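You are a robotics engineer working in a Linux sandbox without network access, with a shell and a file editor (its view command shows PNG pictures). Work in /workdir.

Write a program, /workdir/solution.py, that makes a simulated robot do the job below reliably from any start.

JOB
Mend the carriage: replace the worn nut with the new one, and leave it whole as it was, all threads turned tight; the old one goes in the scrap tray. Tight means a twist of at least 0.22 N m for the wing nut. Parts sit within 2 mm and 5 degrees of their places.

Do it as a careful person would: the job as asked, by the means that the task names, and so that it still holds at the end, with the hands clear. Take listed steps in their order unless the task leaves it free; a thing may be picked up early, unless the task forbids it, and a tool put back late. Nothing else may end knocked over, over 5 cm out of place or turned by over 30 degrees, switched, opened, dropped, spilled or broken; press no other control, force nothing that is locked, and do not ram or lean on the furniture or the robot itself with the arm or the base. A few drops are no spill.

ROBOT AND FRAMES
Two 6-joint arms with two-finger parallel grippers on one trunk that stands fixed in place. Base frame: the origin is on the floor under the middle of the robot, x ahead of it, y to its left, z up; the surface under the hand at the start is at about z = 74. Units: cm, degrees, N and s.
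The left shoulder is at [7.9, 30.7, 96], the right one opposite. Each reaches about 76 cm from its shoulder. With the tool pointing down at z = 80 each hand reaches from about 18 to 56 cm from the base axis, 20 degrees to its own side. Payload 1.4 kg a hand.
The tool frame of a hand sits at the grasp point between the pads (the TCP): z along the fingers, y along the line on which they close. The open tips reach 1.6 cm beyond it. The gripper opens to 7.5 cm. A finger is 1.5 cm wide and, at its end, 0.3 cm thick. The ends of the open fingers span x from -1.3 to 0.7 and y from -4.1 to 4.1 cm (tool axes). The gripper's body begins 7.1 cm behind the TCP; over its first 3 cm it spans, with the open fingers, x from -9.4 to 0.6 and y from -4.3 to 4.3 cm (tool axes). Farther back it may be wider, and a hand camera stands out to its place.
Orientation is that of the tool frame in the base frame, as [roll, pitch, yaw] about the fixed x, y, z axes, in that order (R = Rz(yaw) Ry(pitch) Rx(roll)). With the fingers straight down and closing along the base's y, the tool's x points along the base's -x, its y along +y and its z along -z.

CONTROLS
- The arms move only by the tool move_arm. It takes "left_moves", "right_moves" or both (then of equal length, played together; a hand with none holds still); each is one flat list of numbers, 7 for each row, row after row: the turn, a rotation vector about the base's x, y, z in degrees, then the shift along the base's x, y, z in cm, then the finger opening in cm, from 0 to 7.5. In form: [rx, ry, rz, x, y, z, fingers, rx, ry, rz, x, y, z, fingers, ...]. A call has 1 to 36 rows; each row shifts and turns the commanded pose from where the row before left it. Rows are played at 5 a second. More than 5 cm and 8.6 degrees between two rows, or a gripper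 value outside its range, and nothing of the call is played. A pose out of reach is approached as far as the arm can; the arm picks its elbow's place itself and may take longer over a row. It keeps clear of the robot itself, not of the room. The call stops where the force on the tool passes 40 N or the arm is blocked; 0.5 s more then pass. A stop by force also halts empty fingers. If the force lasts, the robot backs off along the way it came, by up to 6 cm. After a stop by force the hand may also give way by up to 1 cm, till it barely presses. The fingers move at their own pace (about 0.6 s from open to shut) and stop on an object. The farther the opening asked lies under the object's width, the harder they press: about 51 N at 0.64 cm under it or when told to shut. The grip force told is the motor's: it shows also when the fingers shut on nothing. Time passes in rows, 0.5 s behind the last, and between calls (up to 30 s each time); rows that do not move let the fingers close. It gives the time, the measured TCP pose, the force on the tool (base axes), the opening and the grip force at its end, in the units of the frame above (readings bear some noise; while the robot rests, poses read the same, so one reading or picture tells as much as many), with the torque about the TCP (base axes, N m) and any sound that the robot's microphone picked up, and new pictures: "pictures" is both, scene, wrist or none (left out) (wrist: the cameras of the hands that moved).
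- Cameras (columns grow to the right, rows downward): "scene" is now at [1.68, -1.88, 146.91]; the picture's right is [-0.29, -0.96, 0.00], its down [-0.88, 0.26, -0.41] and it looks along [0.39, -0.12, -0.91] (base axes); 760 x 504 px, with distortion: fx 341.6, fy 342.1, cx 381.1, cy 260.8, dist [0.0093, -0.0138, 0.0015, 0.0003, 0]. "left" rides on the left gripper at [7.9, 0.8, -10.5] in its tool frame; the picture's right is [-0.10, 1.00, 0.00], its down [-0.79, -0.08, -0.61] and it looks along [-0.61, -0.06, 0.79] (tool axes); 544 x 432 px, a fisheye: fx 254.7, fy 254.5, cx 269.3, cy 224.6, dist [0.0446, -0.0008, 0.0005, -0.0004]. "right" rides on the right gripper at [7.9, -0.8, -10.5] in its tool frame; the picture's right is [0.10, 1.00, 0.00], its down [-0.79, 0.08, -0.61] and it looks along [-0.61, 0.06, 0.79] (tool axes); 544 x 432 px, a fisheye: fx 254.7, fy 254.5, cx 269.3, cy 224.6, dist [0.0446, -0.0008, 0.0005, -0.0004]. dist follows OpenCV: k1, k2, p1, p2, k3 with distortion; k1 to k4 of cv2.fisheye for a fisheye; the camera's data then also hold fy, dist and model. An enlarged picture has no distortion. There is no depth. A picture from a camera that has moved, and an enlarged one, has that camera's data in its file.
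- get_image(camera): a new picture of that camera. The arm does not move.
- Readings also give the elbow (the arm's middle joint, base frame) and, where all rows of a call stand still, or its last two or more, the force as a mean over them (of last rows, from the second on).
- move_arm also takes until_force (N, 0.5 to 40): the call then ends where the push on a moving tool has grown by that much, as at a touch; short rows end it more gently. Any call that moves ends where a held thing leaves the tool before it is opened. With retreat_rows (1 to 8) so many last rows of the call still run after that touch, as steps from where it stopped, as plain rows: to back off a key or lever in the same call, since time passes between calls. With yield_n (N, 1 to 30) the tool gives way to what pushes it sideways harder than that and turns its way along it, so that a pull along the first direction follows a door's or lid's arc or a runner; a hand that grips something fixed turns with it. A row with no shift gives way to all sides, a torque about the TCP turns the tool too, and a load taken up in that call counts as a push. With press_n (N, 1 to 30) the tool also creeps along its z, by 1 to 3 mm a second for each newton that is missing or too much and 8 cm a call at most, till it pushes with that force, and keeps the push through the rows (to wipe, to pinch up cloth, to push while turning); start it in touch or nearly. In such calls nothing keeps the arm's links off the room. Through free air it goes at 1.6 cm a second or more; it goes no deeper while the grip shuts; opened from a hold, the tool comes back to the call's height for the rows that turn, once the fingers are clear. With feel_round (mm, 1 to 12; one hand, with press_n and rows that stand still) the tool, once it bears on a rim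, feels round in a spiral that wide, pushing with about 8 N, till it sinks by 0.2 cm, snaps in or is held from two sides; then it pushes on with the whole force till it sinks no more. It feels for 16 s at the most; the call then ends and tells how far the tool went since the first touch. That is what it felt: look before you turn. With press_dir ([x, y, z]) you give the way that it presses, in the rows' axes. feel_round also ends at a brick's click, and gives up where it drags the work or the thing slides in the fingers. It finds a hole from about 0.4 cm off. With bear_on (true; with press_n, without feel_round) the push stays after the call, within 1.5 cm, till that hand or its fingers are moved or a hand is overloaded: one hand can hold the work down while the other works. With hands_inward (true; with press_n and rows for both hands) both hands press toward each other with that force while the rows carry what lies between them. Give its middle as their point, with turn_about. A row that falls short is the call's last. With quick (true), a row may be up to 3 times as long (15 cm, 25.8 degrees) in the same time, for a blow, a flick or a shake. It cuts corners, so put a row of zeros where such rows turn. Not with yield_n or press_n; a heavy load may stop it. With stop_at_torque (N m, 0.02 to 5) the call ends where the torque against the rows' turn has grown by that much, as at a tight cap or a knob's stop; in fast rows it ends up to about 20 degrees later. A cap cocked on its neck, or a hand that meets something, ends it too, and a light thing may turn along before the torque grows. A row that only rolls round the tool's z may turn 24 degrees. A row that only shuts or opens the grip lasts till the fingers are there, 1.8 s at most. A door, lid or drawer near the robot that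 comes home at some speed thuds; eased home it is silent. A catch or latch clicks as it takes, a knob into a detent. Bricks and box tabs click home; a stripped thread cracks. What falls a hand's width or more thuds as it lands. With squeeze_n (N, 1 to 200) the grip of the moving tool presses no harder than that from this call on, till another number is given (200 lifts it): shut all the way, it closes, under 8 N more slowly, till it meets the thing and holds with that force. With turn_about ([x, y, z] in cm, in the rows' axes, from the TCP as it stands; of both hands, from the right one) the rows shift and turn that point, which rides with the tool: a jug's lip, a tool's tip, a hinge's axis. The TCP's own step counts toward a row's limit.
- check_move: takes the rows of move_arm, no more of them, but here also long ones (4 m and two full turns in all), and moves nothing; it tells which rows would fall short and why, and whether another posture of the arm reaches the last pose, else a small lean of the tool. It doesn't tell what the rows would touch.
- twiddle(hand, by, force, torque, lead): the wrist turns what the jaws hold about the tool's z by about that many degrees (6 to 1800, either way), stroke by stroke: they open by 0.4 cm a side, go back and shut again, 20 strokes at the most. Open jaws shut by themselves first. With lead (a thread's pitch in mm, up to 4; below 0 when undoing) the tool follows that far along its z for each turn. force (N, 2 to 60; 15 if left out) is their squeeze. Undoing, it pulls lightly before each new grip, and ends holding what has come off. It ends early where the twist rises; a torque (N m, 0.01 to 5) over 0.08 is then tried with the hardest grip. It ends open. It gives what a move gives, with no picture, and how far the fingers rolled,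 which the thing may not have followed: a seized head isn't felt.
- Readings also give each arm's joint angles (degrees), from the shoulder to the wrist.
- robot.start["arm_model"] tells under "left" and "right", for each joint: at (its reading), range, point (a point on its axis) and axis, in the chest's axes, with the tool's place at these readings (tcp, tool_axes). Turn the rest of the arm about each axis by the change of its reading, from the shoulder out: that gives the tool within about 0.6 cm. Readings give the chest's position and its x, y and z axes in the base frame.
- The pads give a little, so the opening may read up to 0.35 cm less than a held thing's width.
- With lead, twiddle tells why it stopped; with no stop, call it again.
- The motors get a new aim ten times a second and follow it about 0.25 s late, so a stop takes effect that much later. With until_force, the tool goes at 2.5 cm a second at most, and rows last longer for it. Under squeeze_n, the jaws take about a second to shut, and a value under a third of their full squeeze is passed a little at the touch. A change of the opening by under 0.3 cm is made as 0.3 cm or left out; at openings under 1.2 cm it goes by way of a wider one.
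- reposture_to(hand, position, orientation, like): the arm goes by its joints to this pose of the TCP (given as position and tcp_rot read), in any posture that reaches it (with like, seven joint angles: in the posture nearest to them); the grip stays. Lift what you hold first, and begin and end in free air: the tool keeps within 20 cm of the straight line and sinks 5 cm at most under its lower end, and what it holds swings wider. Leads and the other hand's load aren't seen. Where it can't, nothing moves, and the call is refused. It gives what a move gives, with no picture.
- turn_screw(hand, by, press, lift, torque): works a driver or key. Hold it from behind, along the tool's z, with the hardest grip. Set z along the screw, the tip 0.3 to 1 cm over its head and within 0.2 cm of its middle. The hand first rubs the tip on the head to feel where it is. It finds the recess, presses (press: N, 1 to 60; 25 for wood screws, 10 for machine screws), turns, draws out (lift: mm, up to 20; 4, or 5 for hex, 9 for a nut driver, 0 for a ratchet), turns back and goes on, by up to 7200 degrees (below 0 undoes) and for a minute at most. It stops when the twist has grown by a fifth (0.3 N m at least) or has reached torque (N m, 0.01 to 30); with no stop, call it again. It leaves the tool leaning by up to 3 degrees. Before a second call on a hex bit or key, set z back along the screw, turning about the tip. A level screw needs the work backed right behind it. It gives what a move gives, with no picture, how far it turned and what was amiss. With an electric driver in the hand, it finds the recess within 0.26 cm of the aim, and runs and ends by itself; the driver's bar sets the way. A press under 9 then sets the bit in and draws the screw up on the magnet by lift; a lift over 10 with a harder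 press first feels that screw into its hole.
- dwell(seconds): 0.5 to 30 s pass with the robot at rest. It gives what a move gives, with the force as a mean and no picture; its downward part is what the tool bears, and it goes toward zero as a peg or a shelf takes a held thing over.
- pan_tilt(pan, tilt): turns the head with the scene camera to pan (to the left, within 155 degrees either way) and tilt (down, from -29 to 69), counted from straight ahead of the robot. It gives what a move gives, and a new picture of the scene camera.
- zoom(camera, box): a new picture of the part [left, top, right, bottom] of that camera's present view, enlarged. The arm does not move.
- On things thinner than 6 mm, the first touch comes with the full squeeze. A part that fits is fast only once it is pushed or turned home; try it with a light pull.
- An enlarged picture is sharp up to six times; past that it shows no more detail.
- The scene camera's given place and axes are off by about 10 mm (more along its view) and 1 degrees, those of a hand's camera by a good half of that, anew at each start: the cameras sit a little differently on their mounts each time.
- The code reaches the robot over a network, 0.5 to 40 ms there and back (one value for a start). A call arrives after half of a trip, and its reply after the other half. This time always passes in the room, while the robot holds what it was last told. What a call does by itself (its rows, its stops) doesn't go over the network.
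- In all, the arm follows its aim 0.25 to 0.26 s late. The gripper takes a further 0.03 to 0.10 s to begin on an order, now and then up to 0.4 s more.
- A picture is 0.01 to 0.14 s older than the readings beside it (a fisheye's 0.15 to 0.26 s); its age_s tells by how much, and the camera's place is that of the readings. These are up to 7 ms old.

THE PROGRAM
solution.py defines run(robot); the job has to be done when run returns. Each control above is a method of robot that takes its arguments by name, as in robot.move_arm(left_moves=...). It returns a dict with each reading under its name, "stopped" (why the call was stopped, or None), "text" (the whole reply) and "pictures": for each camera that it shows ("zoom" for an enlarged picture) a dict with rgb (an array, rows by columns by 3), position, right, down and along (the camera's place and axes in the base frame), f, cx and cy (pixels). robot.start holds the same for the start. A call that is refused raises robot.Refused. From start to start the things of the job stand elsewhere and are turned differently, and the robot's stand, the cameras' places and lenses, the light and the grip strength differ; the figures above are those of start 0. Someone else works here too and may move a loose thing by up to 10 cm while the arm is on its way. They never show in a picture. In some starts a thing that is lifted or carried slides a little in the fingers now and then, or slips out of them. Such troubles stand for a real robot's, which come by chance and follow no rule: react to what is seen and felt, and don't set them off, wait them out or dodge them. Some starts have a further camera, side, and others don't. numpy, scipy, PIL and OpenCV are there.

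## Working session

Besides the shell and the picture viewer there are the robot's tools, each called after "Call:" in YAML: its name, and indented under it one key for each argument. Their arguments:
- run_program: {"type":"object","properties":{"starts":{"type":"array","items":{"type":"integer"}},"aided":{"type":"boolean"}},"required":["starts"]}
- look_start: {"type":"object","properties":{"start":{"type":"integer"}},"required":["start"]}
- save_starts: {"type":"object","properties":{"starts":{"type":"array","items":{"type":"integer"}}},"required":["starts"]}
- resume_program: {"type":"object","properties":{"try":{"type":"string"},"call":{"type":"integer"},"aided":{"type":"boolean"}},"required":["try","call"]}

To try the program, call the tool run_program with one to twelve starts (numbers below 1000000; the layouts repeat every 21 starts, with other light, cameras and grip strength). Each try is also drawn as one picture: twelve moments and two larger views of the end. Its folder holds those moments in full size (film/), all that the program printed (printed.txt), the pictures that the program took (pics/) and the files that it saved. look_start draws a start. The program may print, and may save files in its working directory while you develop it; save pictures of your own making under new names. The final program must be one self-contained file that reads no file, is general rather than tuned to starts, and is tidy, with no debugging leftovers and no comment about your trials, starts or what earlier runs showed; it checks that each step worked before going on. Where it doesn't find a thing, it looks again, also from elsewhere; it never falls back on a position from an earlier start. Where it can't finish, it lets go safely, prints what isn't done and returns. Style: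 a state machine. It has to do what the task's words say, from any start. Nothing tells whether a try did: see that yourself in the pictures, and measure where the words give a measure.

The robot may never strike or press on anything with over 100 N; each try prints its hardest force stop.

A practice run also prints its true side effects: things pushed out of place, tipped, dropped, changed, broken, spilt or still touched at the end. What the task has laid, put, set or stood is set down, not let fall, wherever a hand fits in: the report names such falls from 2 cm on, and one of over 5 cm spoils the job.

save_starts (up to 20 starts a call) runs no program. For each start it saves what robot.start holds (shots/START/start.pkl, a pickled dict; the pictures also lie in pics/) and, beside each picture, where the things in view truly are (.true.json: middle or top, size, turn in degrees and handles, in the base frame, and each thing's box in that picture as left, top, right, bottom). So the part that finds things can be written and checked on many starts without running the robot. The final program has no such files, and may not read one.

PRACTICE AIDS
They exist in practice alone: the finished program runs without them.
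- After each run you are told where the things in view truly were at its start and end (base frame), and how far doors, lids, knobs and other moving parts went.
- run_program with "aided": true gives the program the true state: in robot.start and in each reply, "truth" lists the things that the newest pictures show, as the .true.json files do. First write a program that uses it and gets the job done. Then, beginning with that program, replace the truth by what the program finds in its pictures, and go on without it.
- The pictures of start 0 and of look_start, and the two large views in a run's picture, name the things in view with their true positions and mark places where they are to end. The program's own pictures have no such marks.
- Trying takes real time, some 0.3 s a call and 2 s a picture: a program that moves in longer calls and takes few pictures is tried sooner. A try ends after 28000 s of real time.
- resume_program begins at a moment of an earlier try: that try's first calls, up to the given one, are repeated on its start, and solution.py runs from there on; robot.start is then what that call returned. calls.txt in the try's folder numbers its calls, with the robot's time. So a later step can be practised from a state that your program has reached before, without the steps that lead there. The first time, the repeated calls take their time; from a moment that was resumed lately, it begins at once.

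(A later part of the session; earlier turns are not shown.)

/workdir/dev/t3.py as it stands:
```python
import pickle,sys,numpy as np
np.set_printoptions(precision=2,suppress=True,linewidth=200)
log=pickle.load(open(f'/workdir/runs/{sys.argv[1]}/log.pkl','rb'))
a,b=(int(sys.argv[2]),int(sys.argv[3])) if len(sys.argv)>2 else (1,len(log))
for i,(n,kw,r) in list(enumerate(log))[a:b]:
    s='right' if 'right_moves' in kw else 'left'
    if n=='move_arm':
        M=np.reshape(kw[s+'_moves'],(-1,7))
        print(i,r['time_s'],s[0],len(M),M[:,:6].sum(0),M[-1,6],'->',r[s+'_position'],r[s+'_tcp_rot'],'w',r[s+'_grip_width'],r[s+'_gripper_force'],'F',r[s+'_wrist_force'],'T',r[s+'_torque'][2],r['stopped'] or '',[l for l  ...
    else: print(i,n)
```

Call:
run_program:
  starts: [0,4,15,1]
  aided: true

```text
start 0: the program ran to its end; ended at 1030 s after 861 calls; force stops 0; side effects: none; picture: runs/021_start0/film.png
truly, at the start (base frame, cm): new nut middle [62.6, -0.2, 76.0], turned -75.0 degrees; keeper plate middle [48.5, -8.0, 78.4], turned -90.0 degrees; wing nut middle [48.5, -1.6, 79.9], turned -90.0 degrees; wing nut middle [48.5, -14.4, 79.9], turned -90.0 degrees; worn nut middle [48.5, -8.0, 79.2], turned -90.0 degrees; scrap tray top [51.0, -44.0, 74.4], turned -93.0 degrees; scrap tray middle [51.0, -44.0, 75.4], turned -93.0 degrees
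truly, at the end (base frame, cm): new nut middle [48.5, -8.1, 79.2], turned -91.0 degrees; keeper plate middle [48.4, -8.0, 78.4], turned -90.0 degrees; wing nut middle [48.5, -1.6, 79.9], turned -80.0 degrees; wing nut middle [48.5, -14.4, 79.9], turned -96.0 degrees; worn nut middle [50.8, -44.2, 76.4], turned -129.0 degrees; scrap tray top [51.0, -44.0, 74.4], turned -93.0 degrees; scrap tray middle [51.0, -44.0, 75.4], turned -93.0 degrees
NSERT new nut [ 0.32  1.02  0.67 -0.43 -0.12  0.84] lag [-0.26 -0.25 -0.3 ] F [0.5, 0.1, 0.2] [([48.2, -8.1, 80.0], -90.0, 1)]
  [375] INSERT new nut [ 0.02  0.48 -0.19 -0.39 -0.11  0.85] lag [-0.57 -0.27 -0.34] F [-3.7, -1.5, -0.3] [([48.2, -8.1, 80.0], -91.0, 1)]
  [380] INSERT new nut [ 0.06 -0.47 -0.05 -0.1  -0.1   0.49] lag [-0.36 -0.25 -0.37] F [3.0, 1.7, -3.0] [([48.5, -8.1, 79.6], -91.0, 0)]
  [384] INSERT new nut [-0.02 -0.04  0.02 -0.1  -0.1   0.33] lag [-0.38 -0.37 -0.48] F [0.1, -0.4, -4.3] [([48.5, -8.1, 79.5], -91.0, 0)]
  [388] INSERT new nut [ 0.1   0.23 -0.1  -0.13 -0.09  0.35] lag [-0.44 -0.4  -0.48] F [-0.3, -0.6, -3.2] [([48.5, -8.1, 79.5], -91.0, 0)]
  [412] INSERT new nut [ 0.67 -1.83 -0.22 -1.61 -1.05  0.93] lag [-0.3  -0.39 -0.17] F [-1.2, -1.0, 0.5] [([46.9, -9.1, 80.1], -90.0, 2)]
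  [416] INSERT new nut [ 0.12 -2.    0.29 -1.56 -0.9   0.9 ] lag [-0.53 -0.46 -0.18] F [0.1, 0.2, 1.2] [([47.0, -8.9, 80.0], -90.0, 1)]
  [420] INSERT new nut [ 0.49 -1.7   0.69 -1.19 -0.54  0.91] lag [-0.48 -0.41 -0.16] F [-0.1, -1.2, -0.3] [([47.3, -8.5, 80.0], -90.0, 1)]
  [424] INSERT new nut [ 0.35 -0.75  0.09 -1.1  -0.16  0.89] lag [-0.52 -0.45 -0.14] F [2.7, 2.1, -1.2] [([47.5, -8.1, 80.0], -91.0, 1)]
  [428] INSERT new nut [-0.09 -0.27 -0.53 -0.91  0.01  0.89] lag [-0.63 -0.33 -0.17] F [-0.7, -0.7, -2.3] [([47.7, -8.0, 80.0], -91.0, 0)]
seat_new_nut: the new nut does not go in
  at call 433 t 541.1
STATE seat_new_nut call 448 t 552.7 cpu 23
  [484] INSERT new nut [-0.22 -0.45 -0.38 -0.09 -0.1   0.1 ] lag [-0.31 -0.23  0.16] F [1.2, -0.2, -0.5] [([48.5, -8.1, 79.2], -91.0, 0)]
STATE put_on_plate call 488 t 580.8 cpu 25
  [527] INSERT keeper plate [ 0.05 -0.19 -0.09 -0.   -0.01 -0.01] lag [-0.25 -0.11  0.63] F [3.7, 2.2, 2.9] [([48.5, -8.1, 78.4], -90.0, 1)]
STATE put_on_wing_nuts call 531 t 611.8 cpu 26
  [565] INSERT wing nut [-0.07  0.23 -0.07 -0.06 -0.04  0.73] lag [ 0.15 -0.07  1.14] F [-4.9, -1.0, 2.2] [([48.5, -14.4, 80.6], -75.0, 0)]
STATE put_on_wing_nuts call 568 t 638.8 cpu 28
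    twists -68 3.67 9 8 3 5 7 8 7 6 3 6 -1 3
    twists -8 3.71 -1 5 7 6 10 7 9 11 8 7 2 6 7 8 8 13 14 18 20 40
  [721] INSERT wing nut [-0.32  1.32  0.78 -0.11 -0.04  0.73] lag [-0.29  0.32  1.38] F [4.8, 2.4, 3.9] [([48.5, -1.6, 80.6], -52.0, 0)]
STATE put_on_wing_nuts call 724 t 843.5 cpu 34
    twists -52 3.67 3 8 8 6 6 7 6 12 8 9 10 4 3 3 10 4 10 7
    twists 7 3.67 4 4 8 7 7 7 9 0 10 6 4 9 10 10 14 13 19 22 26 35 41
STATE clear_hands call 860 t 1025.7 cpu 40

start 4: the program ran to its end; ended at 851 s after 694 calls; force stops 0; side effects: none; picture: runs/021_start4/film.png
truly, at the start (base frame, cm): new nut middle [34.4, 23.9, 76.0], turned -9.0 degrees; keeper plate middle [48.5, 12.0, 78.4], turned -90.0 degrees; wing nut middle [48.5, 18.4, 79.9], turned -90.0 degrees; wing nut middle [48.5, 5.6, 79.9], turned -90.0 degrees; worn nut middle [48.5, 12.0, 79.2], turned -90.0 degrees; scrap tray top [51.0, -24.0, 74.4], turned -93.0 degrees; scrap tray middle [51.0, -24.0, 75.4], turned -93.0 degrees
truly, at the end (base frame, cm): new nut middle [48.4, 12.0, 79.2], turned -90.0 degrees; keeper plate middle [48.5, 12.0, 78.4], turned -89.0 degrees; wing nut middle [48.6, 28.4, 75.1], turned -87.0 degrees; wing nut middle [48.5, 5.6, 79.9], turned -142.0 degrees; worn nut middle [50.0, -24.2, 76.4], turned -131.0 degrees; scrap tray top [51.0, -24.0, 74.4], turned -93.0 degrees; leaflet middle [70.8, 26.0, 87.3], turned -89.0 degrees; scrap tray middle [51.0, -24.0, 75.4], turned -93.0 degrees
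7 -0.06] F [1.2, -1.3, -1.5] [([48.5, 11.8, 80.0], -55.0, 0)]
  [412] INSERT new nut [ 0.05 -0.23  8.97  0.06 -0.12  0.93] lag [-0.3   0.12 -0.07] F [-0.2, 1.1, -1.3] [([48.6, 11.8, 80.0], -56.0, 0)]
  [416] INSERT new nut [-0.31 -0.3  10.32  0.21 -0.02  0.89] lag [-0.13  0.2  -0.11] F [-1.1, 0.8, -0.3] [([48.7, 11.9, 80.0], -57.0, 1)]
seat_new_nut: the new nut does not go in
  at call 420 t 551.6
STATE seat_new_nut call 433 t 561.6 cpu 24
  [460] INSERT new nut [ 0.1  -0.29 -0.19 -0.22  0.09  0.9 ] lag [-0.33  0.23 -0.18] F [3.5, -0.3, 1.0] [([48.3, 12.1, 80.0], -90.0, 0)]
  [464] INSERT new nut [-0.08  0.1  -0.46 -0.2   0.06  0.9 ] lag [-0.45  0.26 -0.19] F [-0.8, 0.7, -0.7] [([48.3, 12.0, 80.0], -90.0, 0)]
  [471] INSERT new nut [-0.11 -0.07  0.25 -0.06  0.    0.06] lag [-0.32  0.2  -0.24] F [1.7, 0.4, 1.4] [([48.4, 12.0, 79.2], -90.0, 0)]
STATE put_on_plate call 475 t 596.5 cpu 26
put_on_plate: the keeper plate is not where it was
  at call 478 t 599.7
STATE put_on_plate call 481 t 602.3 cpu 26
  [529] INSERT keeper plate [-0.33 -0.27 -0.08 -0.01 -0.09  0.01] lag [-0.26  0.2   0.48] F [1.1, -1.5, 3.0] [([48.5, 12.0, 78.4], -90.0, 1)]
STATE put_on_wing_nuts call 533 t 643.3 cpu 28
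  [562] INSERT wing nut [ 0.1  -0.7  -0.23  0.09 -0.01  0.67] lag [-0.05 -0.02  0.78] F [-0.7, -0.9, 1.4] [([48.5, 5.6, 80.6], -118.0, 0)]
STATE put_on_wing_nuts call 565 t 666.3 cpu 30
    twists -120 3.7 0 7 3 7 5 6 8 8 13 8 8 2 3 11 4 8 5 10 9 6 10 7 6 8 5 0 7 3
    twists -57 3.7 1 10 3 2 9 6 6 7 10 7 11 12 9 1 11 15 29 20 44
put_on_wing_nuts: a wing nut is not seen on its stud
  at call 694 t 850.9
Traceback (most recent call last):
  File "solution.py", line 1472, in run
    state = getattr(job, state)()
  File "solution.py", line 1430, in put_on_wing_nuts
    Turner(self, wing).do_up()
    ~~~~~~~~~~~~~~~~~~~~~~~~^^
  File "solution.py", line 1343, in do_up
    self.look()
    ~~~~~~~~~^^
  File "solution.py", line 1266, in look
    raise Setback('a wing nut is not seen on its stud')
<run_path>.Setback: a wing nut is not seen on its stud

During handling of the above exception, another exception occurred:

Traceback (most recent call last):
  File "solution.py", line 1557, in run
    try: _run(r)
         ~~~~^^^
  File "solution.py", line 1476, in run
    dsetback(job, setbacks)  # DEV
    ~~~~~~~~^^^^^^^^^^^^^^^
  File "solution.py", line 1528, in dsetback
    if n>=MAXSET[0]: raise SystemError('stop')
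                     ^^^^^^^^^^^^^^^^^^^^^^^^^
SystemError: stop

start 15: the program ran to its end; ended at 463 s after 339 calls; force stops 0; side effects: none; picture: runs/021_start15/film.png
truly, at the start (base frame, cm): new nut middle [39.9, 21.7, 76.0], turned 148.0 degrees; keeper plate middle [53.5, 7.0, 78.4], turned -90.0 degrees; wing nut middle [53.5, 13.4, 79.9], turned -90.0 degrees; wing nut middle [53.5, 0.6, 79.9], turned -90.0 degrees; worn nut middle [53.5, 7.0, 79.2], turned -90.0 degrees; scrap tray top [56.0, -29.0, 74.4], turned -93.0 degrees; scrap tray middle [56.0, -29.0, 75.4], turned -93.0 degrees
truly, at the end (base frame, cm): new nut middle [39.9, 21.7, 76.0], turned 148.0 degrees; keeper plate middle [53.4, 7.0, 78.4], turned -90.0 degrees; wing nut middle [47.5, 24.2, 75.1], turned 153.0 degrees; wing nut middle [43.5, 1.2, 75.1], turned -124.0 degrees; worn nut middle [53.5, 7.0, 79.2], turned -90.0 degrees; scrap tray top [56.0, -29.0, 74.4], turned -93.0 degrees; leaflet middle [84.8, 14.2, 87.3], turned -103.0 degrees; scrap tray middle [56.0, -29.0, 75.4], turned -93.0 degrees
STATE survey call 0 t 0.0 cpu 1
STATE take_off_wing_nuts call 40 t 32.5 cpu 9
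take_off_wing_nuts: the grip on a wing nut missed
  at call 53 t 49.6
STATE take_off_wing_nuts call 56 t 51.6 cpu 10
take_off_wing_nuts: a wing nut is not seen on its stud
  at call 333 t 455.9
STATE take_off_wing_nuts call 336 t 458.3 cpu 22
take_off_wing_nuts: a wing nut is not seen on its stud
  at call 339 t 462.8
on.py", line 1472, in run
    state = getattr(job, state)()
  File "solution.py", line 1381, in take_off_wing_nuts
    turner.undo()
    ~~~~~~~~~~~^^
  File "solution.py", line 1301, in undo
    self.approach()
    ~~~~~~~~~~~~~^^
  File "solution.py", line 1272, in approach
    self.look()
    ~~~~~~~~~^^
  File "solution.py", line 1266, in look
    raise Setback('a wing nut is not seen on its stud')
<run_path>.Setback: a wing nut is not seen on its stud

During handling of the above exception, another exception occurred:

Traceback (most recent call last):
  File "solution.py", line 1557, in run
    try: _run(r)
         ~~~~^^^
  File "solution.py", line 1476, in run
    dsetback(job, setbacks)  # DEV
    ~~~~~~~~^^^^^^^^^^^^^^^
  File "solution.py", line 1528, in dsetback
    if n>=MAXSET[0]: raise SystemError('stop')
                     ^^^^^^^^^^^^^^^^^^^^^^^^^
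SystemError: stop

start 1: the program ran to its end; ended at 374 s after 238 calls; force stops 0; side effects: none; picture: runs/021_start1/film.png
truly, at the start (base frame, cm): new nut middle [50.1, 30.9, 76.0], turned -16.0 degrees; keeper plate middle [48.5, -8.0, 78.4], turned -90.0 degrees; wing nut middle [48.5, -1.6, 79.9], turned -90.0 degrees; wing nut middle [48.5, -14.4, 79.9], turned -90.0 degrees; worn nut middle [48.5, -8.0, 79.2], turned -90.0 degrees; scrap tray top [51.0, -44.0, 74.4], turned -93.0 degrees; scrap tray middle [51.0, -44.0, 75.4], turned -93.0 degrees; leaflet middle [72.0, -8.3, 87.3], turned -110.0 degrees
truly, at the end (base frame, cm): new nut middle [50.1, 30.9, 76.0], turned -16.0 degrees; keeper plate middle [48.5, -8.1, 78.4], turned -90.0 degrees; wing nut middle [48.0, -1.8, 80.9], turned -26.0 degrees; wing nut middle [48.1, -24.6, 75.1], turned -76.0 degrees; worn nut middle [48.5, -8.0, 79.2], turned -90.0 degrees; scrap tray top [51.0, -44.0, 74.4], turned -93.0 degrees; leaflet middle [72.0, -8.3, 87.3], turned -110.0 degrees; scrap tray middle [51.0, -44.0, 75.4], turned -93.0 degrees
STATE survey call 0 t 0.0 cpu 1
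STATE take_off_wing_nuts call 29 t 26.1 cpu 5
take_off_wing_nuts: a wing nut is not seen on its stud
  at call 226 t 363.7
STATE take_off_wing_nuts call 229 t 366.1 cpu 14
take_off_wing_nuts: a wing nut is not seen on its stud
  at call 232 t 368.9
STATE take_off_wing_nuts call 235 t 371.4 cpu 14
take_off_wing_nuts: a wing nut is not seen on its stud
  at call 238 t 373.6
on.py", line 1472, in run
    state = getattr(job, state)()
  File "solution.py", line 1381, in take_off_wing_nuts
    turner.undo()
    ~~~~~~~~~~~^^
  File "solution.py", line 1301, in undo
    self.approach()
    ~~~~~~~~~~~~~^^
  File "solution.py", line 1272, in approach
    self.look()
    ~~~~~~~~~^^
  File "solution.py", line 1266, in look
    raise Setback('a wing nut is not seen on its stud')
<run_path>.Setback: a wing nut is not seen on its stud

During handling of the above exception, another exception occurred:

Traceback (most recent call last):
  File "solution.py", line 1557, in run
    try: _run(r)
         ~~~~^^^
  File "solution.py", line 1476, in run
    dsetback(job, setbacks)  # DEV
    ~~~~~~~~^^^^^^^^^^^^^^^
  File "solution.py", line 1528, in dsetback
    if n>=MAXSET[0]: raise SystemError('stop')
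                     ^^^^^^^^^^^^^^^^^^^^^^^^^
SystemError: stop
```

```bash
cd /workdir/dev && sed -n '/STATE seat_new_nut/,/STATE put_on_plate/p' ../runs/021_start0/detail.txt | grep -v "^  File\|^    [a-z~]\|^Trace" | cut -c1-190 | head -70; python3 t3.py 021_start0 345 412 | grep -v zoom | cut -c1-200
```

```text
STATE seat_new_nut call 304 t 431.4 cpu 17
PLAN new nut (6.4, 'right', 36, 30, '[47.44 -6.23 77.2 ] h-0.9 t0.0')
  [306] r new nut 108 0.97 [14.34  7.92  0.16] h14.0 t0.2  [([62.6, -0.2, 76.0], -75.0, 0)]
  [308] r new nut 101 0.91 [14.36  7.74  0.08] h15.1 t0.3  [([62.6, -0.2, 76.0], -75.0, 0)]
  [316] r new nut 62 0.84 [13.    6.91  1.07] h15.3 t3.6 held, slid [-0.02 -0.13  0.13 -0.02 -0.07  0.01] [([61.4, -0.9, 76.9], -74.0, 4)]
  [320] r new nut 57 0.77 [-1.31 -0.85  4.15] h0.5 t3.4 held, slid [ 0.23 -0.22  0.36  0.01  0.01 -0.  ] [([47.4, -8.8, 80.1], -90.0, 4)]
  [323] r new nut 55 0.74 [-1.33 -0.82  4.64] h0.3 t3.2 held, slid [-0.04 -0.02 -0.05 -0.01 -0.01  0.01] [([47.4, -8.7, 80.5], -90.0, 3)]
  [330] r new nut 58 0.77 [-0.02  0.01  4.36] h0.7 t0.5 held, slid [ 0.39  0.17  0.65  0.01  0.03 -0.01] [([48.6, -8.0, 80.3], -90.0, 0)]
  [334] r new nut 58 0.77 [-1.03 -0.5   4.1 ] h0.3 t1.1 held, slid [ 0.02 -0.22  0.17  0.02  0.    0.  ] [([47.5, -8.5, 80.0], -91.0, 1)]
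  [334] INSERT new nut [ 0.52 -1.    0.27 -1.03 -0.5   0.9 ] lag [-0.72 -0.54 -0.78] F [4.9, 3.2, -2.7] [([47.5, -8.5, 80.0], -91.0, 1)]
  [339] r new nut 58 0.77 [-1.18 -0.42  4.1 ] h0.2 t1.0 held, slid [-0.07  0.17 -0.17 -0.01 -0.    0.  ] [([47.3, -8.4, 80.0], -91.0, 1)]
  [339] INSERT new nut [ 0.28 -1.01  0.16 -1.18 -0.42  0.9 ] lag [-0.56 -0.41 -0.52] F [3.4, 1.9, -2.4] [([47.3, -8.4, 80.0], -91.0, 1)]
  [343] r new nut 55 0.73 [-1.12 -0.26  4.08] h-0.1 t0.4 held, slid [ 0.07  0.03  0.13 -0.    0.    0.  ] [([47.5, -8.2, 80.0], -91.0, 0)]
  [343] INSERT new nut [ 0.15 -0.41 -0.08 -1.12 -0.26  0.88] lag [-0.75 -0.51 -0.6 ] F [-1.7, -1.5, -1.6] [([47.5, -8.2, 80.0], -91.0, 0)]
  [347] r new nut 57 0.76 [-1.01 -0.11  4.1 ] h-0.3 t0.3 held, slid [-0.17  0.23 -0.33 -0.03 -0.02  0.01] [([47.6, -8.1, 80.0], -91.0, 1)]
  [347] INSERT new nut [-0.21  0.22 -0.33 -1.01 -0.11  0.9 ] lag [-0.84 -0.59 -0.58] F [0.1, -0.7, -2.2] [([47.6, -8.1, 80.0], -91.0, 1)]
  [351] r new nut 57 0.76 [-0.74  0.03  4.09] h0.1 t0.3 held, slid [ 0.14 -0.17  0.3   0.03  0.01 -0.01] [([47.9, -7.9, 80.0], -91.0, 0)]
  [351] INSERT new nut [ 0.27  0.02  0.11 -0.74  0.03  0.89] lag [-0.9  -0.54 -0.57] F [-0.5, 0.7, -0.8] [([47.9, -7.9, 80.0], -91.0, 0)]
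  [354] r new nut 55 0.73 [-1.2  -0.27  4.66] h-0.0 t1.3 held, slid [-0.21 -0.27 -0.42  0.   -0.02  0.01] [([47.4, -8.2, 80.5], -90.0, 2)]
  [357] r new nut 62 0.83 [-1.11 -0.24  5.42] h0.2 t1.4 held, slid [ 0.09  0.09  0.22  0.03  0.01 -0.02] [([47.5, -8.2, 81.4], -90.0, 2)]
  [360] r new nut 58 0.77 [-1.37 -0.74  5.14] h0.2 t3.4 held, slid [ 0.01  0.32 -0.09 -0.05 -0.    0.02] [([47.3, -8.7, 81.1], -90.0, 3)]
  [366] r new nut 56 0.69 [-0.12 -0.13  3.98] h0.5 t2.9 held, slid [-0.9   2.63  0.69 -0.11 -0.04 -0.13] [([48.6, -8.1, 79.9], -90.0, 3)]
  [371] r new nut 62 0.77 [-0.43 -0.12  4.04] h0.7 t1.1 held, slid [ 0.09  0.13  0.28 -0.    0.   -0.  ] [([48.2, -8.1, 80.0], -90.0, 1)]
  [371] INSERT new nut [ 0.32  1.02  0.67 -0.43 -0.12  0.84] lag [-0.26 -0.25 -0.3 ] F [0.5, 0.1, 0.2] [([48.2, -8.1, 80.0], -90.0, 1)]
  [375] r new nut 66 0.81 [-0.39 -0.11  4.05] h-0.2 t0.5 held, slid [-0.12  0.26 -0.22 -0.   -0.   -0.01] [([48.2, -8.1, 80.0], -91.0, 1)]
  [375] INSERT new nut [ 0.02  0.48 -0.19 -0.39 -0.11  0.85] lag [-0.57 -0.27 -0.34] F [-3.7, -1.5, -0.3] [([48.2, -8.1, 80.0], -91.0, 1)]
  [380] r new nut 60 0.74 [-0.1  -0.1   3.69] h-0.0 t0.5 held, slid [ 0.02 -0.4   0.09  0.05  0.01 -0.01] [([48.5, -8.1, 79.6], -91.0, 0)]
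  [380] INSERT new nut [ 0.06 -0.47 -0.05 -0.1  -0.1   0.49] lag [-0.36 -0.25 -0.37] F [3.0, 1.7, -3.0] [([48.5, -8.1, 79.6], -91.0, 0)]
  [384] r new nut 60 0.74 [-0.1  -0.1   3.53] h0.0 t0.0 held, slid [ 0.09  0.01  0.21 -0.    0.    0.  ] [([48.5, -8.1, 79.5], -91.0, 0)]
  [384] INSERT new nut [-0.02 -0.04  0.02 -0.1  -0.1   0.33] lag [-0.38 -0.37 -0.48] F [0.1, -0.4, -4.3] [([48.5, -8.1, 79.5], -91.0, 0)]
  [388] r new nut 62 0.77 [-0.13 -0.09  3.55] h-0.1 t0.3 held, slid [-0.01  0.15  0.01 -0.03 -0.01  0.01] [([48.5, -8.1, 79.5], -91.0, 0)]
  [388] INSERT new nut [ 0.1   0.23 -0.1  -0.13 -0.09  0.35] lag [-0.44 -0.4  -0.48] F [-0.3, -0.6, -3.2] [([48.5, -8.1, 79.5], -91.0, 0)]
  [391] r new nut 63 0.78 [-1.09 -0.61  4.84] h-0.5 t3.1 held, slid [-0.13  0.2  -0.37 -0.03 -0.    0.  ] [([47.6, -8.5, 80.7], -91.0, 3)]
  [394] r new nut 67 0.83 [-1.06 -0.59  5.56] h-1.0 t3.0 held, slid [-0.29 -0.23 -0.61  0.07 -0.01 -0.03] [([47.6, -8.5, 81.5], -91.0, 3)]
  [397] r new nut 62 0.77 [-1.47 -0.52  5.34] h0.9 t3.4 held, slid [ 0.2   0.39  0.34 -0.09 -0.01  0.03] [([47.3, -8.4, 81.2], -90.0, 3)]
  [405] r new nut 65 0.80 [ 0.06 -0.16  4.11] h-0.4 t0.3 held, slid [-0.13 -0.05 -0.17  0.03 -0.   -0.01] [([48.7, -8.1, 80.0], -91.0, 0)]
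  [412] r new nut 63 0.77 [-1.61 -1.05  4.13] h-0.2 t1.9 held, slid [-0.03 -0.08 -0.07  0.01 -0.01  0.  ] [([46.9, -9.1, 80.1], -90.0, 2)]
  [412] INSERT new nut [ 0.67 -1.83 -0.22 -1.61 -1.05  0.93] lag [-0.3  -0.39 -0.17] F [-1.2, -1.0, 0.5] [([46.9, -9.1, 80.1], -90.0, 2)]
  [416] r new nut 59 0.73 [-1.56 -0.9   4.1 ] h0.3 t2.0 held, slid [ 0.09 -0.77  0.26  0.04  0.02  0.01] [([47.0, -8.9, 80.0], -90.0, 1)]
  [416] INSERT new nut [ 0.12 -2.    0.29 -1.56 -0.9   0.9 ] lag [-0.53 -0.46 -0.18] F [0.1, 0.2, 1.2] [([47.0, -8.9, 80.0], -90.0, 1)]
  [420] r new nut 58 0.72 [-1.19 -0.54  4.11] h0.7 t1.8 held, slid [ 0.35  0.21  0.63 -0.    0.02 -0.01] [([47.3, -8.5, 80.0], -90.0, 1)]
  [420] INSERT new nut [ 0.49 -1.7   0.69 -1.19 -0.54  0.91] lag [-0.48 -0.41 -0.16] F [-0.1, -1.2, -0.3] [([47.3, -8.5, 80.0], -90.0, 1)]
  [424] r new nut 60 0.74 [-1.1  -0.16  4.09] h0.1 t0.8 held, slid [-0.23  0.52 -0.36 -0.05 -0.01 -0.  ] [([47.5, -8.1, 80.0], -91.0, 1)]
  [424] INSERT new nut [ 0.35 -0.75  0.09 -1.1  -0.16  0.89] lag [-0.52 -0.45 -0.14] F [2.7, 2.1, -1.2] [([47.5, -8.1, 80.0], -91.0, 1)]
  [428] r new nut 61 0.75 [-0.91  0.01  4.09] h-0.5 t0.3 held, slid [-0.18  0.07 -0.41 -0.01 -0.01  0.  ] [([47.7, -8.0, 80.0], -91.0, 0)]
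  [428] INSERT new nut [-0.09 -0.27 -0.53 -0.91  0.01  0.89] lag [-0.63 -0.33 -0.17] F [-0.7, -0.7, -2.3] [([47.7, -8.0, 80.0], -91.0, 0)]
  [432] r new nut 63 0.78 [-1.76 -0.48  5.15] h-0.3 t2.3 held, slid [ 0.09  0.06  0.08 -0.01  0.    0.  ] [([46.9, -8.5, 81.0], -91.0, 2)]
seat_new_nut: the new nut does not go in
<run_path>.Setback: the new nut does not go in

  at call 433 t 541.1
  [434] r new nut 70 0.86 [-1.6  -0.58  5.92] h-0.7 t2.3 held, slid [-0.1  -0.11 -0.21  0.04 -0.   -0.01] [([47.0, -8.4, 81.8], -91.0, 2)]
  [436] r new nut 70 0.86 [-1.66 -0.43  7.06] h-0.6 t2.5 held, slid [-0.02  0.04 -0.06 -0.01 -0.01  0.  ] [([47.0, -8.4, 82.9], -91.0, 3)]
  [439] r new nut 63 0.78 [-12.12  12.2    0.5 ] h30.3 t2.9 held, slid [-0.09 -0.52 -0.31  0.1   0.03 -0.03] [([36.5, 4.3, 76.4], -59.0, 3)]
  [444] r new nut 65 0.80 [-12.12  12.25   0.11] h30.9 t0.1 held, slid [ 0.08 -0.04  0.08  0.    0.    0.  ] [([36.4, 4.4, 76.0], -59.0, 1)]
  [448] r new nut 110 0.99 [-12.16  12.32   0.14] h30.2 t0.2  [([36.4, 4.4, 76.0], -59.0, 0)]
STATE seat_new_nut call 448 t 552.7 cpu 23
PLAN new nut (2.43, 'right', 12, 52, '[47.44 -6.23 77.2 ] h-0.9 t0.0')
  [451] r new nut 103 0.97 [-12.14  12.37   0.07] h31.0 t0.4  [([36.4, 4.4, 76.0], -59.0, 0)]
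  [454] r new nut 98 0.93 [-12.17  12.34   0.12] h29.8 t0.1  [([36.4, 4.4, 76.0], -59.0, 0)]
  [459] r new nut 68 0.97 [-12.75  11.8    1.13] h31.2 t1.7 held, slid [ 0.2  -0.06  1.42 -0.05  0.08  0.12] [([35.9, 3.8, 76.9], -59.0, 2)]
  [463] r new nut 67 0.96 [-0.6  -0.24  5.07] h6.1 t0.8 held, slid [-0.08 -0.26  5.88 -0.   -0.01 -0.02] [([48.0, -8.2, 80.9], -84.0, 1)]
  [466] r new nut 67 0.96 [-0.62 -0.23  4.44] h0.4 t1.5 held, slid [-0.04 -0.01  0.17  0.   -0.   -0.  ] [([48.0, -8.2, 80.3], -90.0, 2)]
  [474] r new nut 68 0.97 [ 0.08 -0.02  4.33] h0.2 t0.2 held, slid [ 0.16  0.04  0.21 -0.01  0.01  0.01] [([48.7, -8.0, 80.2], -90.0, 0)]
  [484] r new nut 68 0.97 [-0.09 -0.1   3.3 ] h-0.4 t0.5 held, slid [-0.25 -0.11 -0.19  0.02 -0.01 -0.01] [([48.5, -8.1, 79.2], -91.0, 0)]
  [484] INSERT new nut [-0.22 -0.45 -0.38 -0.09 -0.1   0.1 ] lag [-0.31 -0.23  0.16] F [1.2, -0.2, -0.5] [([48.5, -8.1, 79.2], -91.0, 0)]
  [488] r new nut 100 0.92 [-0.04 -0.06  3.19] h-0.4 t0.3  [([48.5, -8.1, 79.2], -91.0, 0)]
STATE put_on_plate call 488 t 580.8 cpu 25
345 469.9 r 16 [0. 0. 0. 0. 0. 0.] 0.0 -> [46.59, -7.76, 81.99] [178.6, 38.2, -169.9] w 3.46 51.2 F [0.1, -0.7, -2.2] T -0.02  []
348 470.9 r 1 [ 0.14 -0.16  0.23  0.3   0.06  0.  ] 0.0 -> [46.77, -7.75, 81.96] [178.7, 38.0, -169.9] w 3.46 51.2 F [-3.0, -1.8, -0.8] T -0.05  []
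349 474.6 r 16 [0. 0. 0. 0. 0. 0.] 0.0 -> [46.83, -7.66, 82.0] [178.2, 38.3, -170.0] w 3.46 51.1 F [-0.5, 0.7, -0.8] T -0.02  []
352 475.8 r 2 [0.  0.  0.  0.  0.  0.8] 0.0 -> [46.62, -7.91, 82.02] [178.8, 37.3, -169.5] w 3.46 51.0 F [-3.1, -1.8, -3.0] T -0.01  []
353 476.7 r 2 [0.  0.  0.  0.  0.  0.8] 0.0 -> [46.45, -7.89, 82.56] [179.0, 36.9, -169.2] w 3.46 51.3 F [0.1, 0.3, -5.0] T -0.02  []
355 477.8 r 2 [0.  0.  0.  0.  0.  0.8] 0.0 -> [46.62, -7.9, 83.49] [178.9, 37.0, -169.4] w 3.46 51.0 F [3.7, 1.9, -4.5] T -0.05  []
358 479.3 r 4 [-0.89  2.06 -0.04 -0.08 -0.58 -0.97] 0.0 -> [46.46, -8.4, 83.04] [179.4, 35.1, -169.0] w 3.46 51.2 F [-1.1, -0.4, -2.4] T 0.0  []
361 480.2 r 1 [ 0.78 -1.   -0.09  0.84  0.45 -0.84] 0.0 -> [47.31, -8.0, 82.11] [178.8, 36.4, -169.6] w 3.46 51.3 F [-1.0, -0.5, -3.2] T -0.03  []
362 481.0 r 1 [ 0.36 -1.    0.06  0.23  0.19  0.12] 0.0 -> [47.64, -7.7, 82.28] [178.3, 37.6, -169.8] w 3.46 51.1 F [-0.9, -1.0, -3.0] T -0.03  []
363 481.7 r 1 [ 0.02 -0.47 -0.   -0.02 -0.02 -0.03] 0.0 -> [47.61, -7.75, 82.21] [178.5, 37.7, -169.6] w 3.46 50.8 F [0.8, 0.6, -3.2] T 0.0  []
364 482.4 r 1 [ 0.1  -0.4  -0.05  0.    0.02  0.04] 0.0 -> [47.6, -7.71, 82.09] [178.3, 38.4, -169.9] w 3.46 50.7 F [2.0, 1.3, -2.8] T 0.03  []
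367 483.4 r 1 [ 0.2  -0.2  -0.19 -0.8  -0.35 -0.3 ] 0.0 -> [47.23, -7.7, 82.16] [177.8, 39.4, -170.1] w 3.46 50.8 F [5.2, 2.1, -2.7] T 0.05  []
368 484.1 r 1 [ 0.12 -0.2  -0.2  -0.37  0.01 -0.3 ] 0.0 -> [47.08, -7.83, 82.08] [177.5, 40.0, -170.5] w 3.46 50.9 F [-1.4, -1.9, 0.9] T -0.02  []
369 484.9 r 1 [-0.   -0.2  -0.16 -0.15 -0.13 -0.3 ] 0.0 -> [47.12, -7.78, 82.09] [177.3, 40.3, -170.6] w 3.46 50.9 F [0.5, 0.1, 0.2] T 0.05  []
372 485.8 r 1 [-0.23 -0.3  -0.3   0.26  0.1   0.  ] 0.0 -> [47.13, -7.78, 82.07] [177.3, 40.4, -171.2] w 3.46 51.0 F [1.3, -0.6, 0.4] T 0.05  []
373 489.6 r 16 [0. 0. 0. 0. 0. 0.] 0.0 -> [47.07, -7.7, 82.05] [177.6, 41.0, -171.0] w 3.46 50.8 F [-3.7, -1.5, -0.3] T 0.03  []
376 490.5 r 1 [-0.02 -0.3   0.13  0.25  0.07  0.  ] 0.0 -> [47.12, -7.68, 82.09] [177.7, 40.8, -170.9] w 3.46 50.7 F [2.2, 0.7, 0.7] T -0.01  []
377 494.3 r 16 [0. 0. 0. 0. 0. 0.] 0.0 -> [47.32, -7.7, 81.85] [177.9, 41.2, -170.8] w 3.46 50.5 F [0.4, -0.4, -2.6] T 0.04  []
378 495.0 r 1 [ 0.07 -0.1   0.07 -0.27 -0.04 -0.3 ] 0.0 -> [47.26, -7.65, 81.72] [177.6, 41.6, -170.9] w 3.46 51.0 F [3.0, 1.7, -3.0] T 0.01  []
381 495.9 r 1 [-0.04  0.3   0.03  0.09  0.07  0.  ] 0.0 -> [47.32, -7.72, 81.71] [177.7, 41.4, -170.9] w 3.46 51.3 F [0.9, -1.0, -2.8] T -0.01  []
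382 499.7 r 16 [0. 0. 0. 0. 0. 0.] 0.0 -> [47.33, -7.7, 81.61] [177.8, 41.2, -171.0] w 3.46 51.0 F [0.1, -0.4, -4.3] T 0.04  []
385 500.7 r 1 [ 0.01  0.03 -0.01  0.07  0.07  0.  ] 0.0 -> [47.41, -7.81, 81.63] [178.0, 41.0, -171.0] w 3.46 50.6 F [4.1, 2.5, -3.2] T -0.04  []
386 504.5 r 16 [0. 0. 0. 0. 0. 0.] 0.0 -> [47.34, -7.66, 81.61] [177.6, 41.1, -171.2] w 3.46 50.6 F [-0.3, -0.6, -3.2] T 0.01  []
389 506.0 r 4 [0.  0.  0.  0.  0.  1.6] 0.0 -> [46.7, -8.0, 82.2] [178.8, 39.1, -170.4] w 3.46 50.3 F [-0.1, 0.3, -3.1] T 0.0  []
390 507.0 r 2 [0.  0.  0.  0.  0.  0.8] 0.0 -> [46.57, -8.09, 82.89] [179.0, 38.6, -170.3] w 3.46 51.2 F [0.3, 0.0, -4.0] T -0.01  []
392 508.0 r 2 [0.  0.  0.  0.  0.  0.8] 0.0 -> [46.59, -8.1, 83.69] [179.0, 38.7, -170.3] w 3.46 50.3 F [0.3, 0.4, -4.3] T -0.01  []
395 509.8 r 5 [-0.11  0.89  0.87 -0.31 -0.37 -1.11] 0.0 -> [46.33, -8.21, 83.39] [178.4, 38.3, -169.3] w 3.46 50.9 F [0.0, -0.1, -1.9] T -0.02  []
398 510.7 r 1 [ 0.58 -1.   -0.52  0.89  0.32 -1.  ] 0.0 -> [46.96, -8.01, 82.15] [178.2, 39.0, -169.8] w 3.46 50.7 F [-4.8, -2.3, -2.1] T -0.04  []
399 511.4 r 1 [ 0.42 -1.   -0.3   0.44  0.19  0.21] 0.0 -> [47.45, -7.83, 82.38] [177.9, 40.3, -170.2] w 3.46 50.5 F [-1.0, 0.1, -2.3] T 0.0  []
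400 512.2 r 1 [ 0.18 -0.81 -0.18  0.08  0.07  0.  ] 0.0 -> [47.67, -7.78, 82.39] [177.9, 40.9, -170.6] w 3.46 50.0 F [-0.8, 0.0, -0.1] T 0.03  []
401 512.9 r 1 [ 0.13 -0.45  0.06 -0.08  0.04  0.  ] 0.0 -> [47.55, -7.75, 82.19] [178.0, 41.4, -170.7] w 3.46 50.7 F [0.4, -0.1, -2.5] T 0.01  []
402 513.7 r 1 [ 0.15 -0.14  0.15  0.    0.02  0.21] 0.0 -> [47.57, -7.79, 82.22] [177.9, 41.3, -170.6] w 3.46 50.5 F [-1.1, -0.5, -3.5] T -0.06  []
403 514.4 r 1 [ 0.1  -0.21  0.06 -0.01  0.05  0.18] 0.0 -> [47.61, -7.79, 82.25] [177.8, 41.7, -170.7] w 3.46 51.0 F [-0.4, 0.2, -4.8] T -0.03  []
406 515.3 r 1 [ 0.11  0.01  0.16 -0.9  -0.54 -0.3 ] 0.0 -> [46.72, -8.19, 82.18] [177.7, 41.9, -170.7] w 3.46 50.6 F [-0.8, -1.2, -1.8] T -0.02  []
407 516.1 r 1 [ 0.07  0.09  0.13 -0.89 -0.4  -0.3 ] 0.0 -> [46.17, -8.5, 82.17] [177.2, 42.4, -171.0] w 3.46 50.8 F [1.9, 1.2, -3.0] T -0.01  []
408 516.8 r 1 [-0.11  0.2   0.12 -0.55 -0.31 -0.3 ] 0.0 -> [45.84, -8.65, 82.14] [177.0, 43.0, -170.8] w 3.46 50.1 F [0.1, 1.0, -1.9] T -0.07  []
409 517.6 r 1 [-0.2   0.2  -0.01 -0.33 -0.15 -0.3 ] 0.0 -> [45.71, -8.67, 82.16] [176.8, 43.5, -171.0] w 3.46 50.9 F [-2.2, -1.3, -0.1] T 0.0  []
410 518.3 r 1 [-0.2   0.2   0.01 -0.13 -0.02 -0.3 ] 0.0 -> [45.71, -8.76, 82.11] [176.9, 43.3, -171.0] w 3.46 50.4 F [-1.2, -1.0, 0.5] T -0.01  []
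```

```bash
cd /workdir/dev && cat > d.sh <<'E'
#!/bin/bash
# d.sh RUN from to : detail lines between two patterns
sed -n "/$2/,/$3/p" /workdir/runs/$1/detail.txt | grep -v "^  File\|^    [a-fh-su-z~]\|^     \|^Trace\|^$\|^<run\|^    turner\|^    thing" | cut -c1-200
E
chmod +x d.sh; ./d.sh 021_start4 'STATE seat_new' 'does not go' | head -24; echo; ./d.sh 021_start4 'STATE put_on_plate' 'STATE put_on_wing' | head -14; ./d.sh 021_start4 'twists -57' xxx; echo START15; ./d.sh 021_start15 'STATE take_off_w' 'call 56' ; ./d.sh 021_start15 'STATE take_off_w' xxx | tail -22; echo START1;  ./d.sh 021_start1 'STATE take_off_w' xxx | tail -22
```

```text
STATE seat_new_nut call 289 t 440.4 cpu 18
PLAN new nut (2.32, 'left', 12, -8, '[47.98 12.03 77.2 ] h-2.2 t0.0')
  [292] l carriage 35 1.00 off [ 0.26 -0.32 -0.01  0.1   0.19 -0.07]
  [293] l new nut 76 0.72 [-13.95  11.94  -0.  ] h21.7 t0.4  [([34.4, 23.9, 76.0], -9.0, 0)]
  [295] l carriage 13 1.00 off [ 0.25 -0.18  0.34 -0.01  0.14 -0.03]
  [296] l carriage 13 1.00 off [-0.04 -0.15 -0.25  0.04  0.05 -0.09]
  [297] l new nut 74 0.70 [-13.96  12.02   0.03] h22.0 t0.0  [([34.4, 23.9, 76.0], -9.0, 0)]
  [302] l new nut 52 0.74 [-14.69  12.17   1.42] h23.3 t1.6 held, slid [-0.24  0.27  1.31 -0.02  0.01  0.04] [([33.8, 24.1, 77.3], -10.0, 2)]
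  [306] l new nut 53 0.76 [-0.62  0.69  4.72] h0.6 t2.0 held, slid [ 0.15  0.02 -0.08  0.    0.01 -0.01] [([48.0, 12.6, 80.6], -32.0, 2)]
  [309] l new nut 53 0.76 [-0.6   0.32  4.44] h0.7 t1.6 held, slid [-0.11  0.1   0.37 -0.01 -0.01  0.01] [([48.0, 12.3, 80.3], -33.0, 2)]
  [317] l new nut 52 0.74 [-0.02 -0.01  4.33] h-0.2 t0.2 held, slid [ 0.09 -0.04 -0.06  0.    0.01  0.  ] [([48.6, 12.0, 80.2], -33.0, 0)]
  [323] l new nut 54 0.77 [-0.21  0.02  4.14] h0.1 t0.5 held, slid [ 0.01  0.01  0.02 -0.    0.    0.  ] [([48.3, 12.0, 80.0], -33.0, 1)]
  [323] INSERT new nut [-0.07 -0.53  0.09 -0.21  0.02  0.94] lag [-0.31  0.27 -0.05] F [3.0, -0.9, 2.2] [([48.3, 12.0, 80.0], -33.0, 1)]
  [327] l new nut 52 0.74 [-0.14 -0.08  4.14] h0.2 t0.2 held, slid [ 0.05 -0.02  0.07  0.    0.   -0.  ] [([48.4, 11.9, 80.0], -33.0, 0)]
  [327] INSERT new nut [ 0.06 -0.23  0.15 -0.14 -0.08  0.94] lag [-0.38  0.21 -0.02] F [3.0, -0.9, 1.4] [([48.4, 11.9, 80.0], -33.0, 0)]
  [331] l new nut 52 0.74 [-0.04 -0.12  4.12] h-0.1 t0.2 held, slid [ 0.01  0.01  0.09 -0.    0.    0.  ] [([48.5, 11.8, 80.0], -33.0, 0)]
  [331] INSERT new nut [-0.04 -0.16 -0.05 -0.04 -0.12  0.92] lag [-0.34  0.17 -0.07] F [-2.0, 1.8, 0.3] [([48.5, 11.8, 80.0], -33.0, 0)]
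  [335] l new nut 53 0.76 [ 0.18 -0.08  4.09] h0.0 t0.5 held, slid [ 0.02 -0.03 -0.08  0.01  0.   -0.  ] [([48.7, 11.9, 80.0], -33.0, 1)]
  [335] INSERT new nut [ 0.08 -0.54  0.    0.18 -0.08  0.89] lag [-0.21  0.11 -0.11] F [-5.2, 2.9, -1.4] [([48.7, 11.9, 80.0], -33.0, 1)]
  [339] l new nut 53 0.76 [ 0.18 -0.04  4.11] h-0.2 t0.3 held, slid [-0.04  0.03 -0.06 -0.01 -0.    0.  ] [([48.7, 11.9, 80.0], -33.0, 0)]
  [339] INSERT new nut [-0.21 -0.27 -0.16  0.18 -0.04  0.91] lag [-0.03  0.18 -0.04] F [5.8, -1.4, -0.5] [([48.7, 11.9, 80.0], -33.0, 0)]
  [342] l new nut 53 0.76 [-0.57  0.16  4.54] h0.0 t1.6 held, slid [-0.15  0.11  0.29 -0.01 -0.01 -0.  ] [([48.0, 12.2, 80.4], -33.0, 1)]
  [345] l new nut 53 0.76 [-0.53  0.23  5.2 ] h0.8 t1.6 held, slid [ 0.14 -0.16  0.62  0.02  0.01 -0.01] [([48.1, 12.2, 81.1], -33.0, 2)]
  [348] l new nut 53 0.75 [-0.49  0.25  5.14] h3.6 t1.5 held, slid [ 0.03 -0.04  3.18  0.    0.    0.  ] [([48.1, 12.2, 81.0], -34.0, 1)]

STATE put_on_plate call 475 t 596.5 cpu 26
PLAN keeper plate (3.27, 'left', 12, -92, '[47.98 12.03 78.  ] h-2.2 t0.0')
  [478] l keeper plate 4 0.03 [-12.91  -1.16   0.02] h-2.1 t0.1  [([31.4, 14.6, 74.4], -90.0, 0)]
put_on_plate: the keeper plate is not where it was
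  at call 478 t 599.7
STATE put_on_plate call 481 t 602.3 cpu 26
  [484] l carriage 236 1.00 off [0.15 0.02 0.14 0.08 0.27 0.02]
  [485] l keeper plate 136 1.00 [-17.09   2.63   0.03] h0.3 t0.4  [([31.4, 14.6, 74.4], -90.0, 0)]
PLAN keeper plate (3.31, 'left', 12, -92, '[47.98 12.03 78.  ] h-2.2 t0.0')
  [488] l keeper plate 135 0.99 [-17.08   2.6    0.06] h0.3 t0.3  [([31.4, 14.6, 74.4], -90.0, 0)]
  [491] l keeper plate 133 0.98 [-17.06   2.56   0.07] h0.3 t0.4  [([31.4, 14.6, 74.4], -90.0, 0)]
  [497] l keeper plate 107 0.97 [-17.32   2.68   1.02] h0.2 t1.0 held, slid [-0.15  0.48 -0.08 -0.07 -0.02  0.04] [([31.1, 14.8, 75.4], -90.0, 1)]
  [501] l keeper plate 107 0.97 [-0.46  0.3   8.46] h0.5 t0.8 held, slid [ 0.02 -0.12 -0.   -0.    0.   -0.  ] [([48.0, 12.3, 82.8], -89.0, 1)]
  [504] l keeper plate 107 0.97 [-0.33  0.3   7.69] h0.5 t0.7 held, slid [ 0.   -0.01 -0.    0.    0.   -0.  ] [([48.1, 12.3, 82.1], -89.0, 1)]
    twists -57 3.7 1 10 3 2 9 6 6 7 10 7 11 12 9 1 11 15 29 20 44
  [694] l carriage 62 0.86 off [ 0.2   2.44  0.85 -0.17  0.31  0.26]
  [694] l wing nut 47 0.43 [-0.   -6.4   4.73] h119.2 t0.1  [([48.5, 5.6, 79.9], -142.0, 0)]
put_on_wing_nuts: a wing nut is not seen on its stud
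    Turner(self, wing).do_up()
  at call 694 t 850.9
    Turner(self, wing).do_up()
During handling of the above exception, another exception occurred:
    try: _run(r)
SystemError: stop
START15
STATE take_off_wing_nuts call 40 t 32.5 cpu 9
WINDOW left 24 -90.0 22.5
  [43] l carriage 99 0.72 off [-1.04 -1.35 -1.02  0.73 -0.29  0.14]
  [44] l carriage 130 0.94 off [-0.39 -0.09 -0.39  0.41 -0.06  0.42]
  [45] l wing nut 96 0.95 [ 0.   -6.4   4.78] h-0.1 t0.3  [([53.5, 0.6, 79.9], -90.0, 0)]
  [48] l wing nut 90 0.91 [ 0.   -6.4   4.76] h0.3 t0.9  [([53.5, 0.6, 79.9], -90.0, 0)]
take_off_wing_nuts: the grip on a wing nut missed
  at call 53 t 49.6
STATE take_off_wing_nuts call 56 t 51.6 cpu 10
STATE take_off_wing_nuts call 336 t 458.3 cpu 22
WINDOW left 18 -112.5 67.5
  [339] l wing nut 20 0.19 [0.   6.4  5.06] h65.3 t0.3  [([47.5, 24.2, 75.1], 153.0, 180)]
take_off_wing_nuts: a wing nut is not seen on its stud
  at call 339 t 462.8
on.py", line 1472, in run
During handling of the above exception, another exception occurred:
    try: _run(r)
SystemError: stop
    grip yaw -114 tips w 3.72 h 0.373 lag -1.71 t 396.0
  [305] l wing nut 99 0.97 [0.03 6.4  5.22] h68.8 t1.5  [([53.5, 13.4, 80.4], -21.0, 0)]
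    grip yaw -114 tips w 3.72 h 0.416 lag -1.81 t 408.5
  [312] l carriage 107 0.83 off [ 0.21 -0.64 -0.37  0.07 -0.07  0.06]
  [312] l wing nut 95 0.93 [0.03 6.4  5.28] h69.0 t1.5  [([53.5, 13.4, 80.5], 159.0, 0)]
    grip yaw -114 tips w 3.72 h 0.484 lag -1.83 t 421.1
  [319] l wing nut 95 0.95 [0.03 6.4  5.31] h69.6 t1.5  [([53.5, 13.4, 80.5], -20.0, 0)]
    grip yaw -113 tips w 3.72 h 0.515 lag -1.77 t 433.6
  [326] l wing nut 97 0.95 [0.03 6.39 5.41] h69.3 t1.7  [([53.5, 13.4, 80.6], 160.0, 0)]
    grip yaw -113 tips w 3.72 h 0.611 lag -1.81 t 446.3
  [333] l wing nut 21 0.20 [0.   6.4  5.04] h157.5 t0.3  [([47.5, 24.2, 75.1], 153.0, 180)]
take_off_wing_nuts: a wing nut is not seen on its stud
  at call 333 t 455.9
STATE take_off_wing_nuts call 336 t 458.3 cpu 22
WINDOW left 18 -112.5 67.5
  [339] l wing nut 20 0.19 [0.   6.4  5.06] h65.3 t0.3  [([47.5, 24.2, 75.1], 153.0, 180)]
take_off_wing_nuts: a wing nut is not seen on its stud
  at call 339 t 462.8
on.py", line 1472, in run
During handling of the above exception, another exception occurred:
    try: _run(r)
SystemError: stop
START1
  [212] r carriage 119 0.86 off [-0.38 -0.31  0.05  0.17  0.28  0.27]
  [213] r wing nut 64 0.75 [-0.16  6.74  5.29] h123.0 t8.7 held, slid [-2.4  -7.09 -3.39  0.33 -0.06 -0.23] [([48.5, -1.6, 80.6], -144.0, 0)]
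  [217] r wing nut 103 0.95 [0.01 6.41 5.53] h125.3 t0.9  [([48.5, -1.6, 80.6], -144.0, 0)]
    grip yaw -53 tips w 3.72 h 0.727 lag -0.10 t 355.3
  [223] r wing nut 27 0.32 [-0.24  5.83  6.37] h-118.9 t8.8 held, slid [ 2.13  8.31 -4.41  0.1  -0.02  0.33] [([48.1, -1.9, 81.4], -24.0, 1)]
  [226] r wing nut 41 0.40 [-0.01  6.4   5.08] h102.0 t2.0  [([48.0, -1.8, 80.9], -26.0, 13)]
take_off_wing_nuts: a wing nut is not seen on its stud
  at call 226 t 363.7
STATE take_off_wing_nuts call 229 t 366.1 cpu 14
WINDOW right 18 -52.5 127.5
  [232] r wing nut 39 0.38 [-0.01  6.41  5.36] h72.8 t0.8  [([48.0, -1.8, 80.9], -26.0, 13)]
take_off_wing_nuts: a wing nut is not seen on its stud
  at call 232 t 368.9
STATE take_off_wing_nuts call 235 t 371.4 cpu 14
WINDOW right 18 -52.5 127.5
  [238] r wing nut 41 0.42 [-0.    6.4   5.21] h74.2 t0.4  [([48.0, -1.8, 80.9], -26.0, 13)]
take_off_wing_nuts: a wing nut is not seen on its stud
  at call 238 t 373.6
on.py", line 1472, in run
During handling of the above exception, another exception occurred:
    try: _run(r)
SystemError: stop
```

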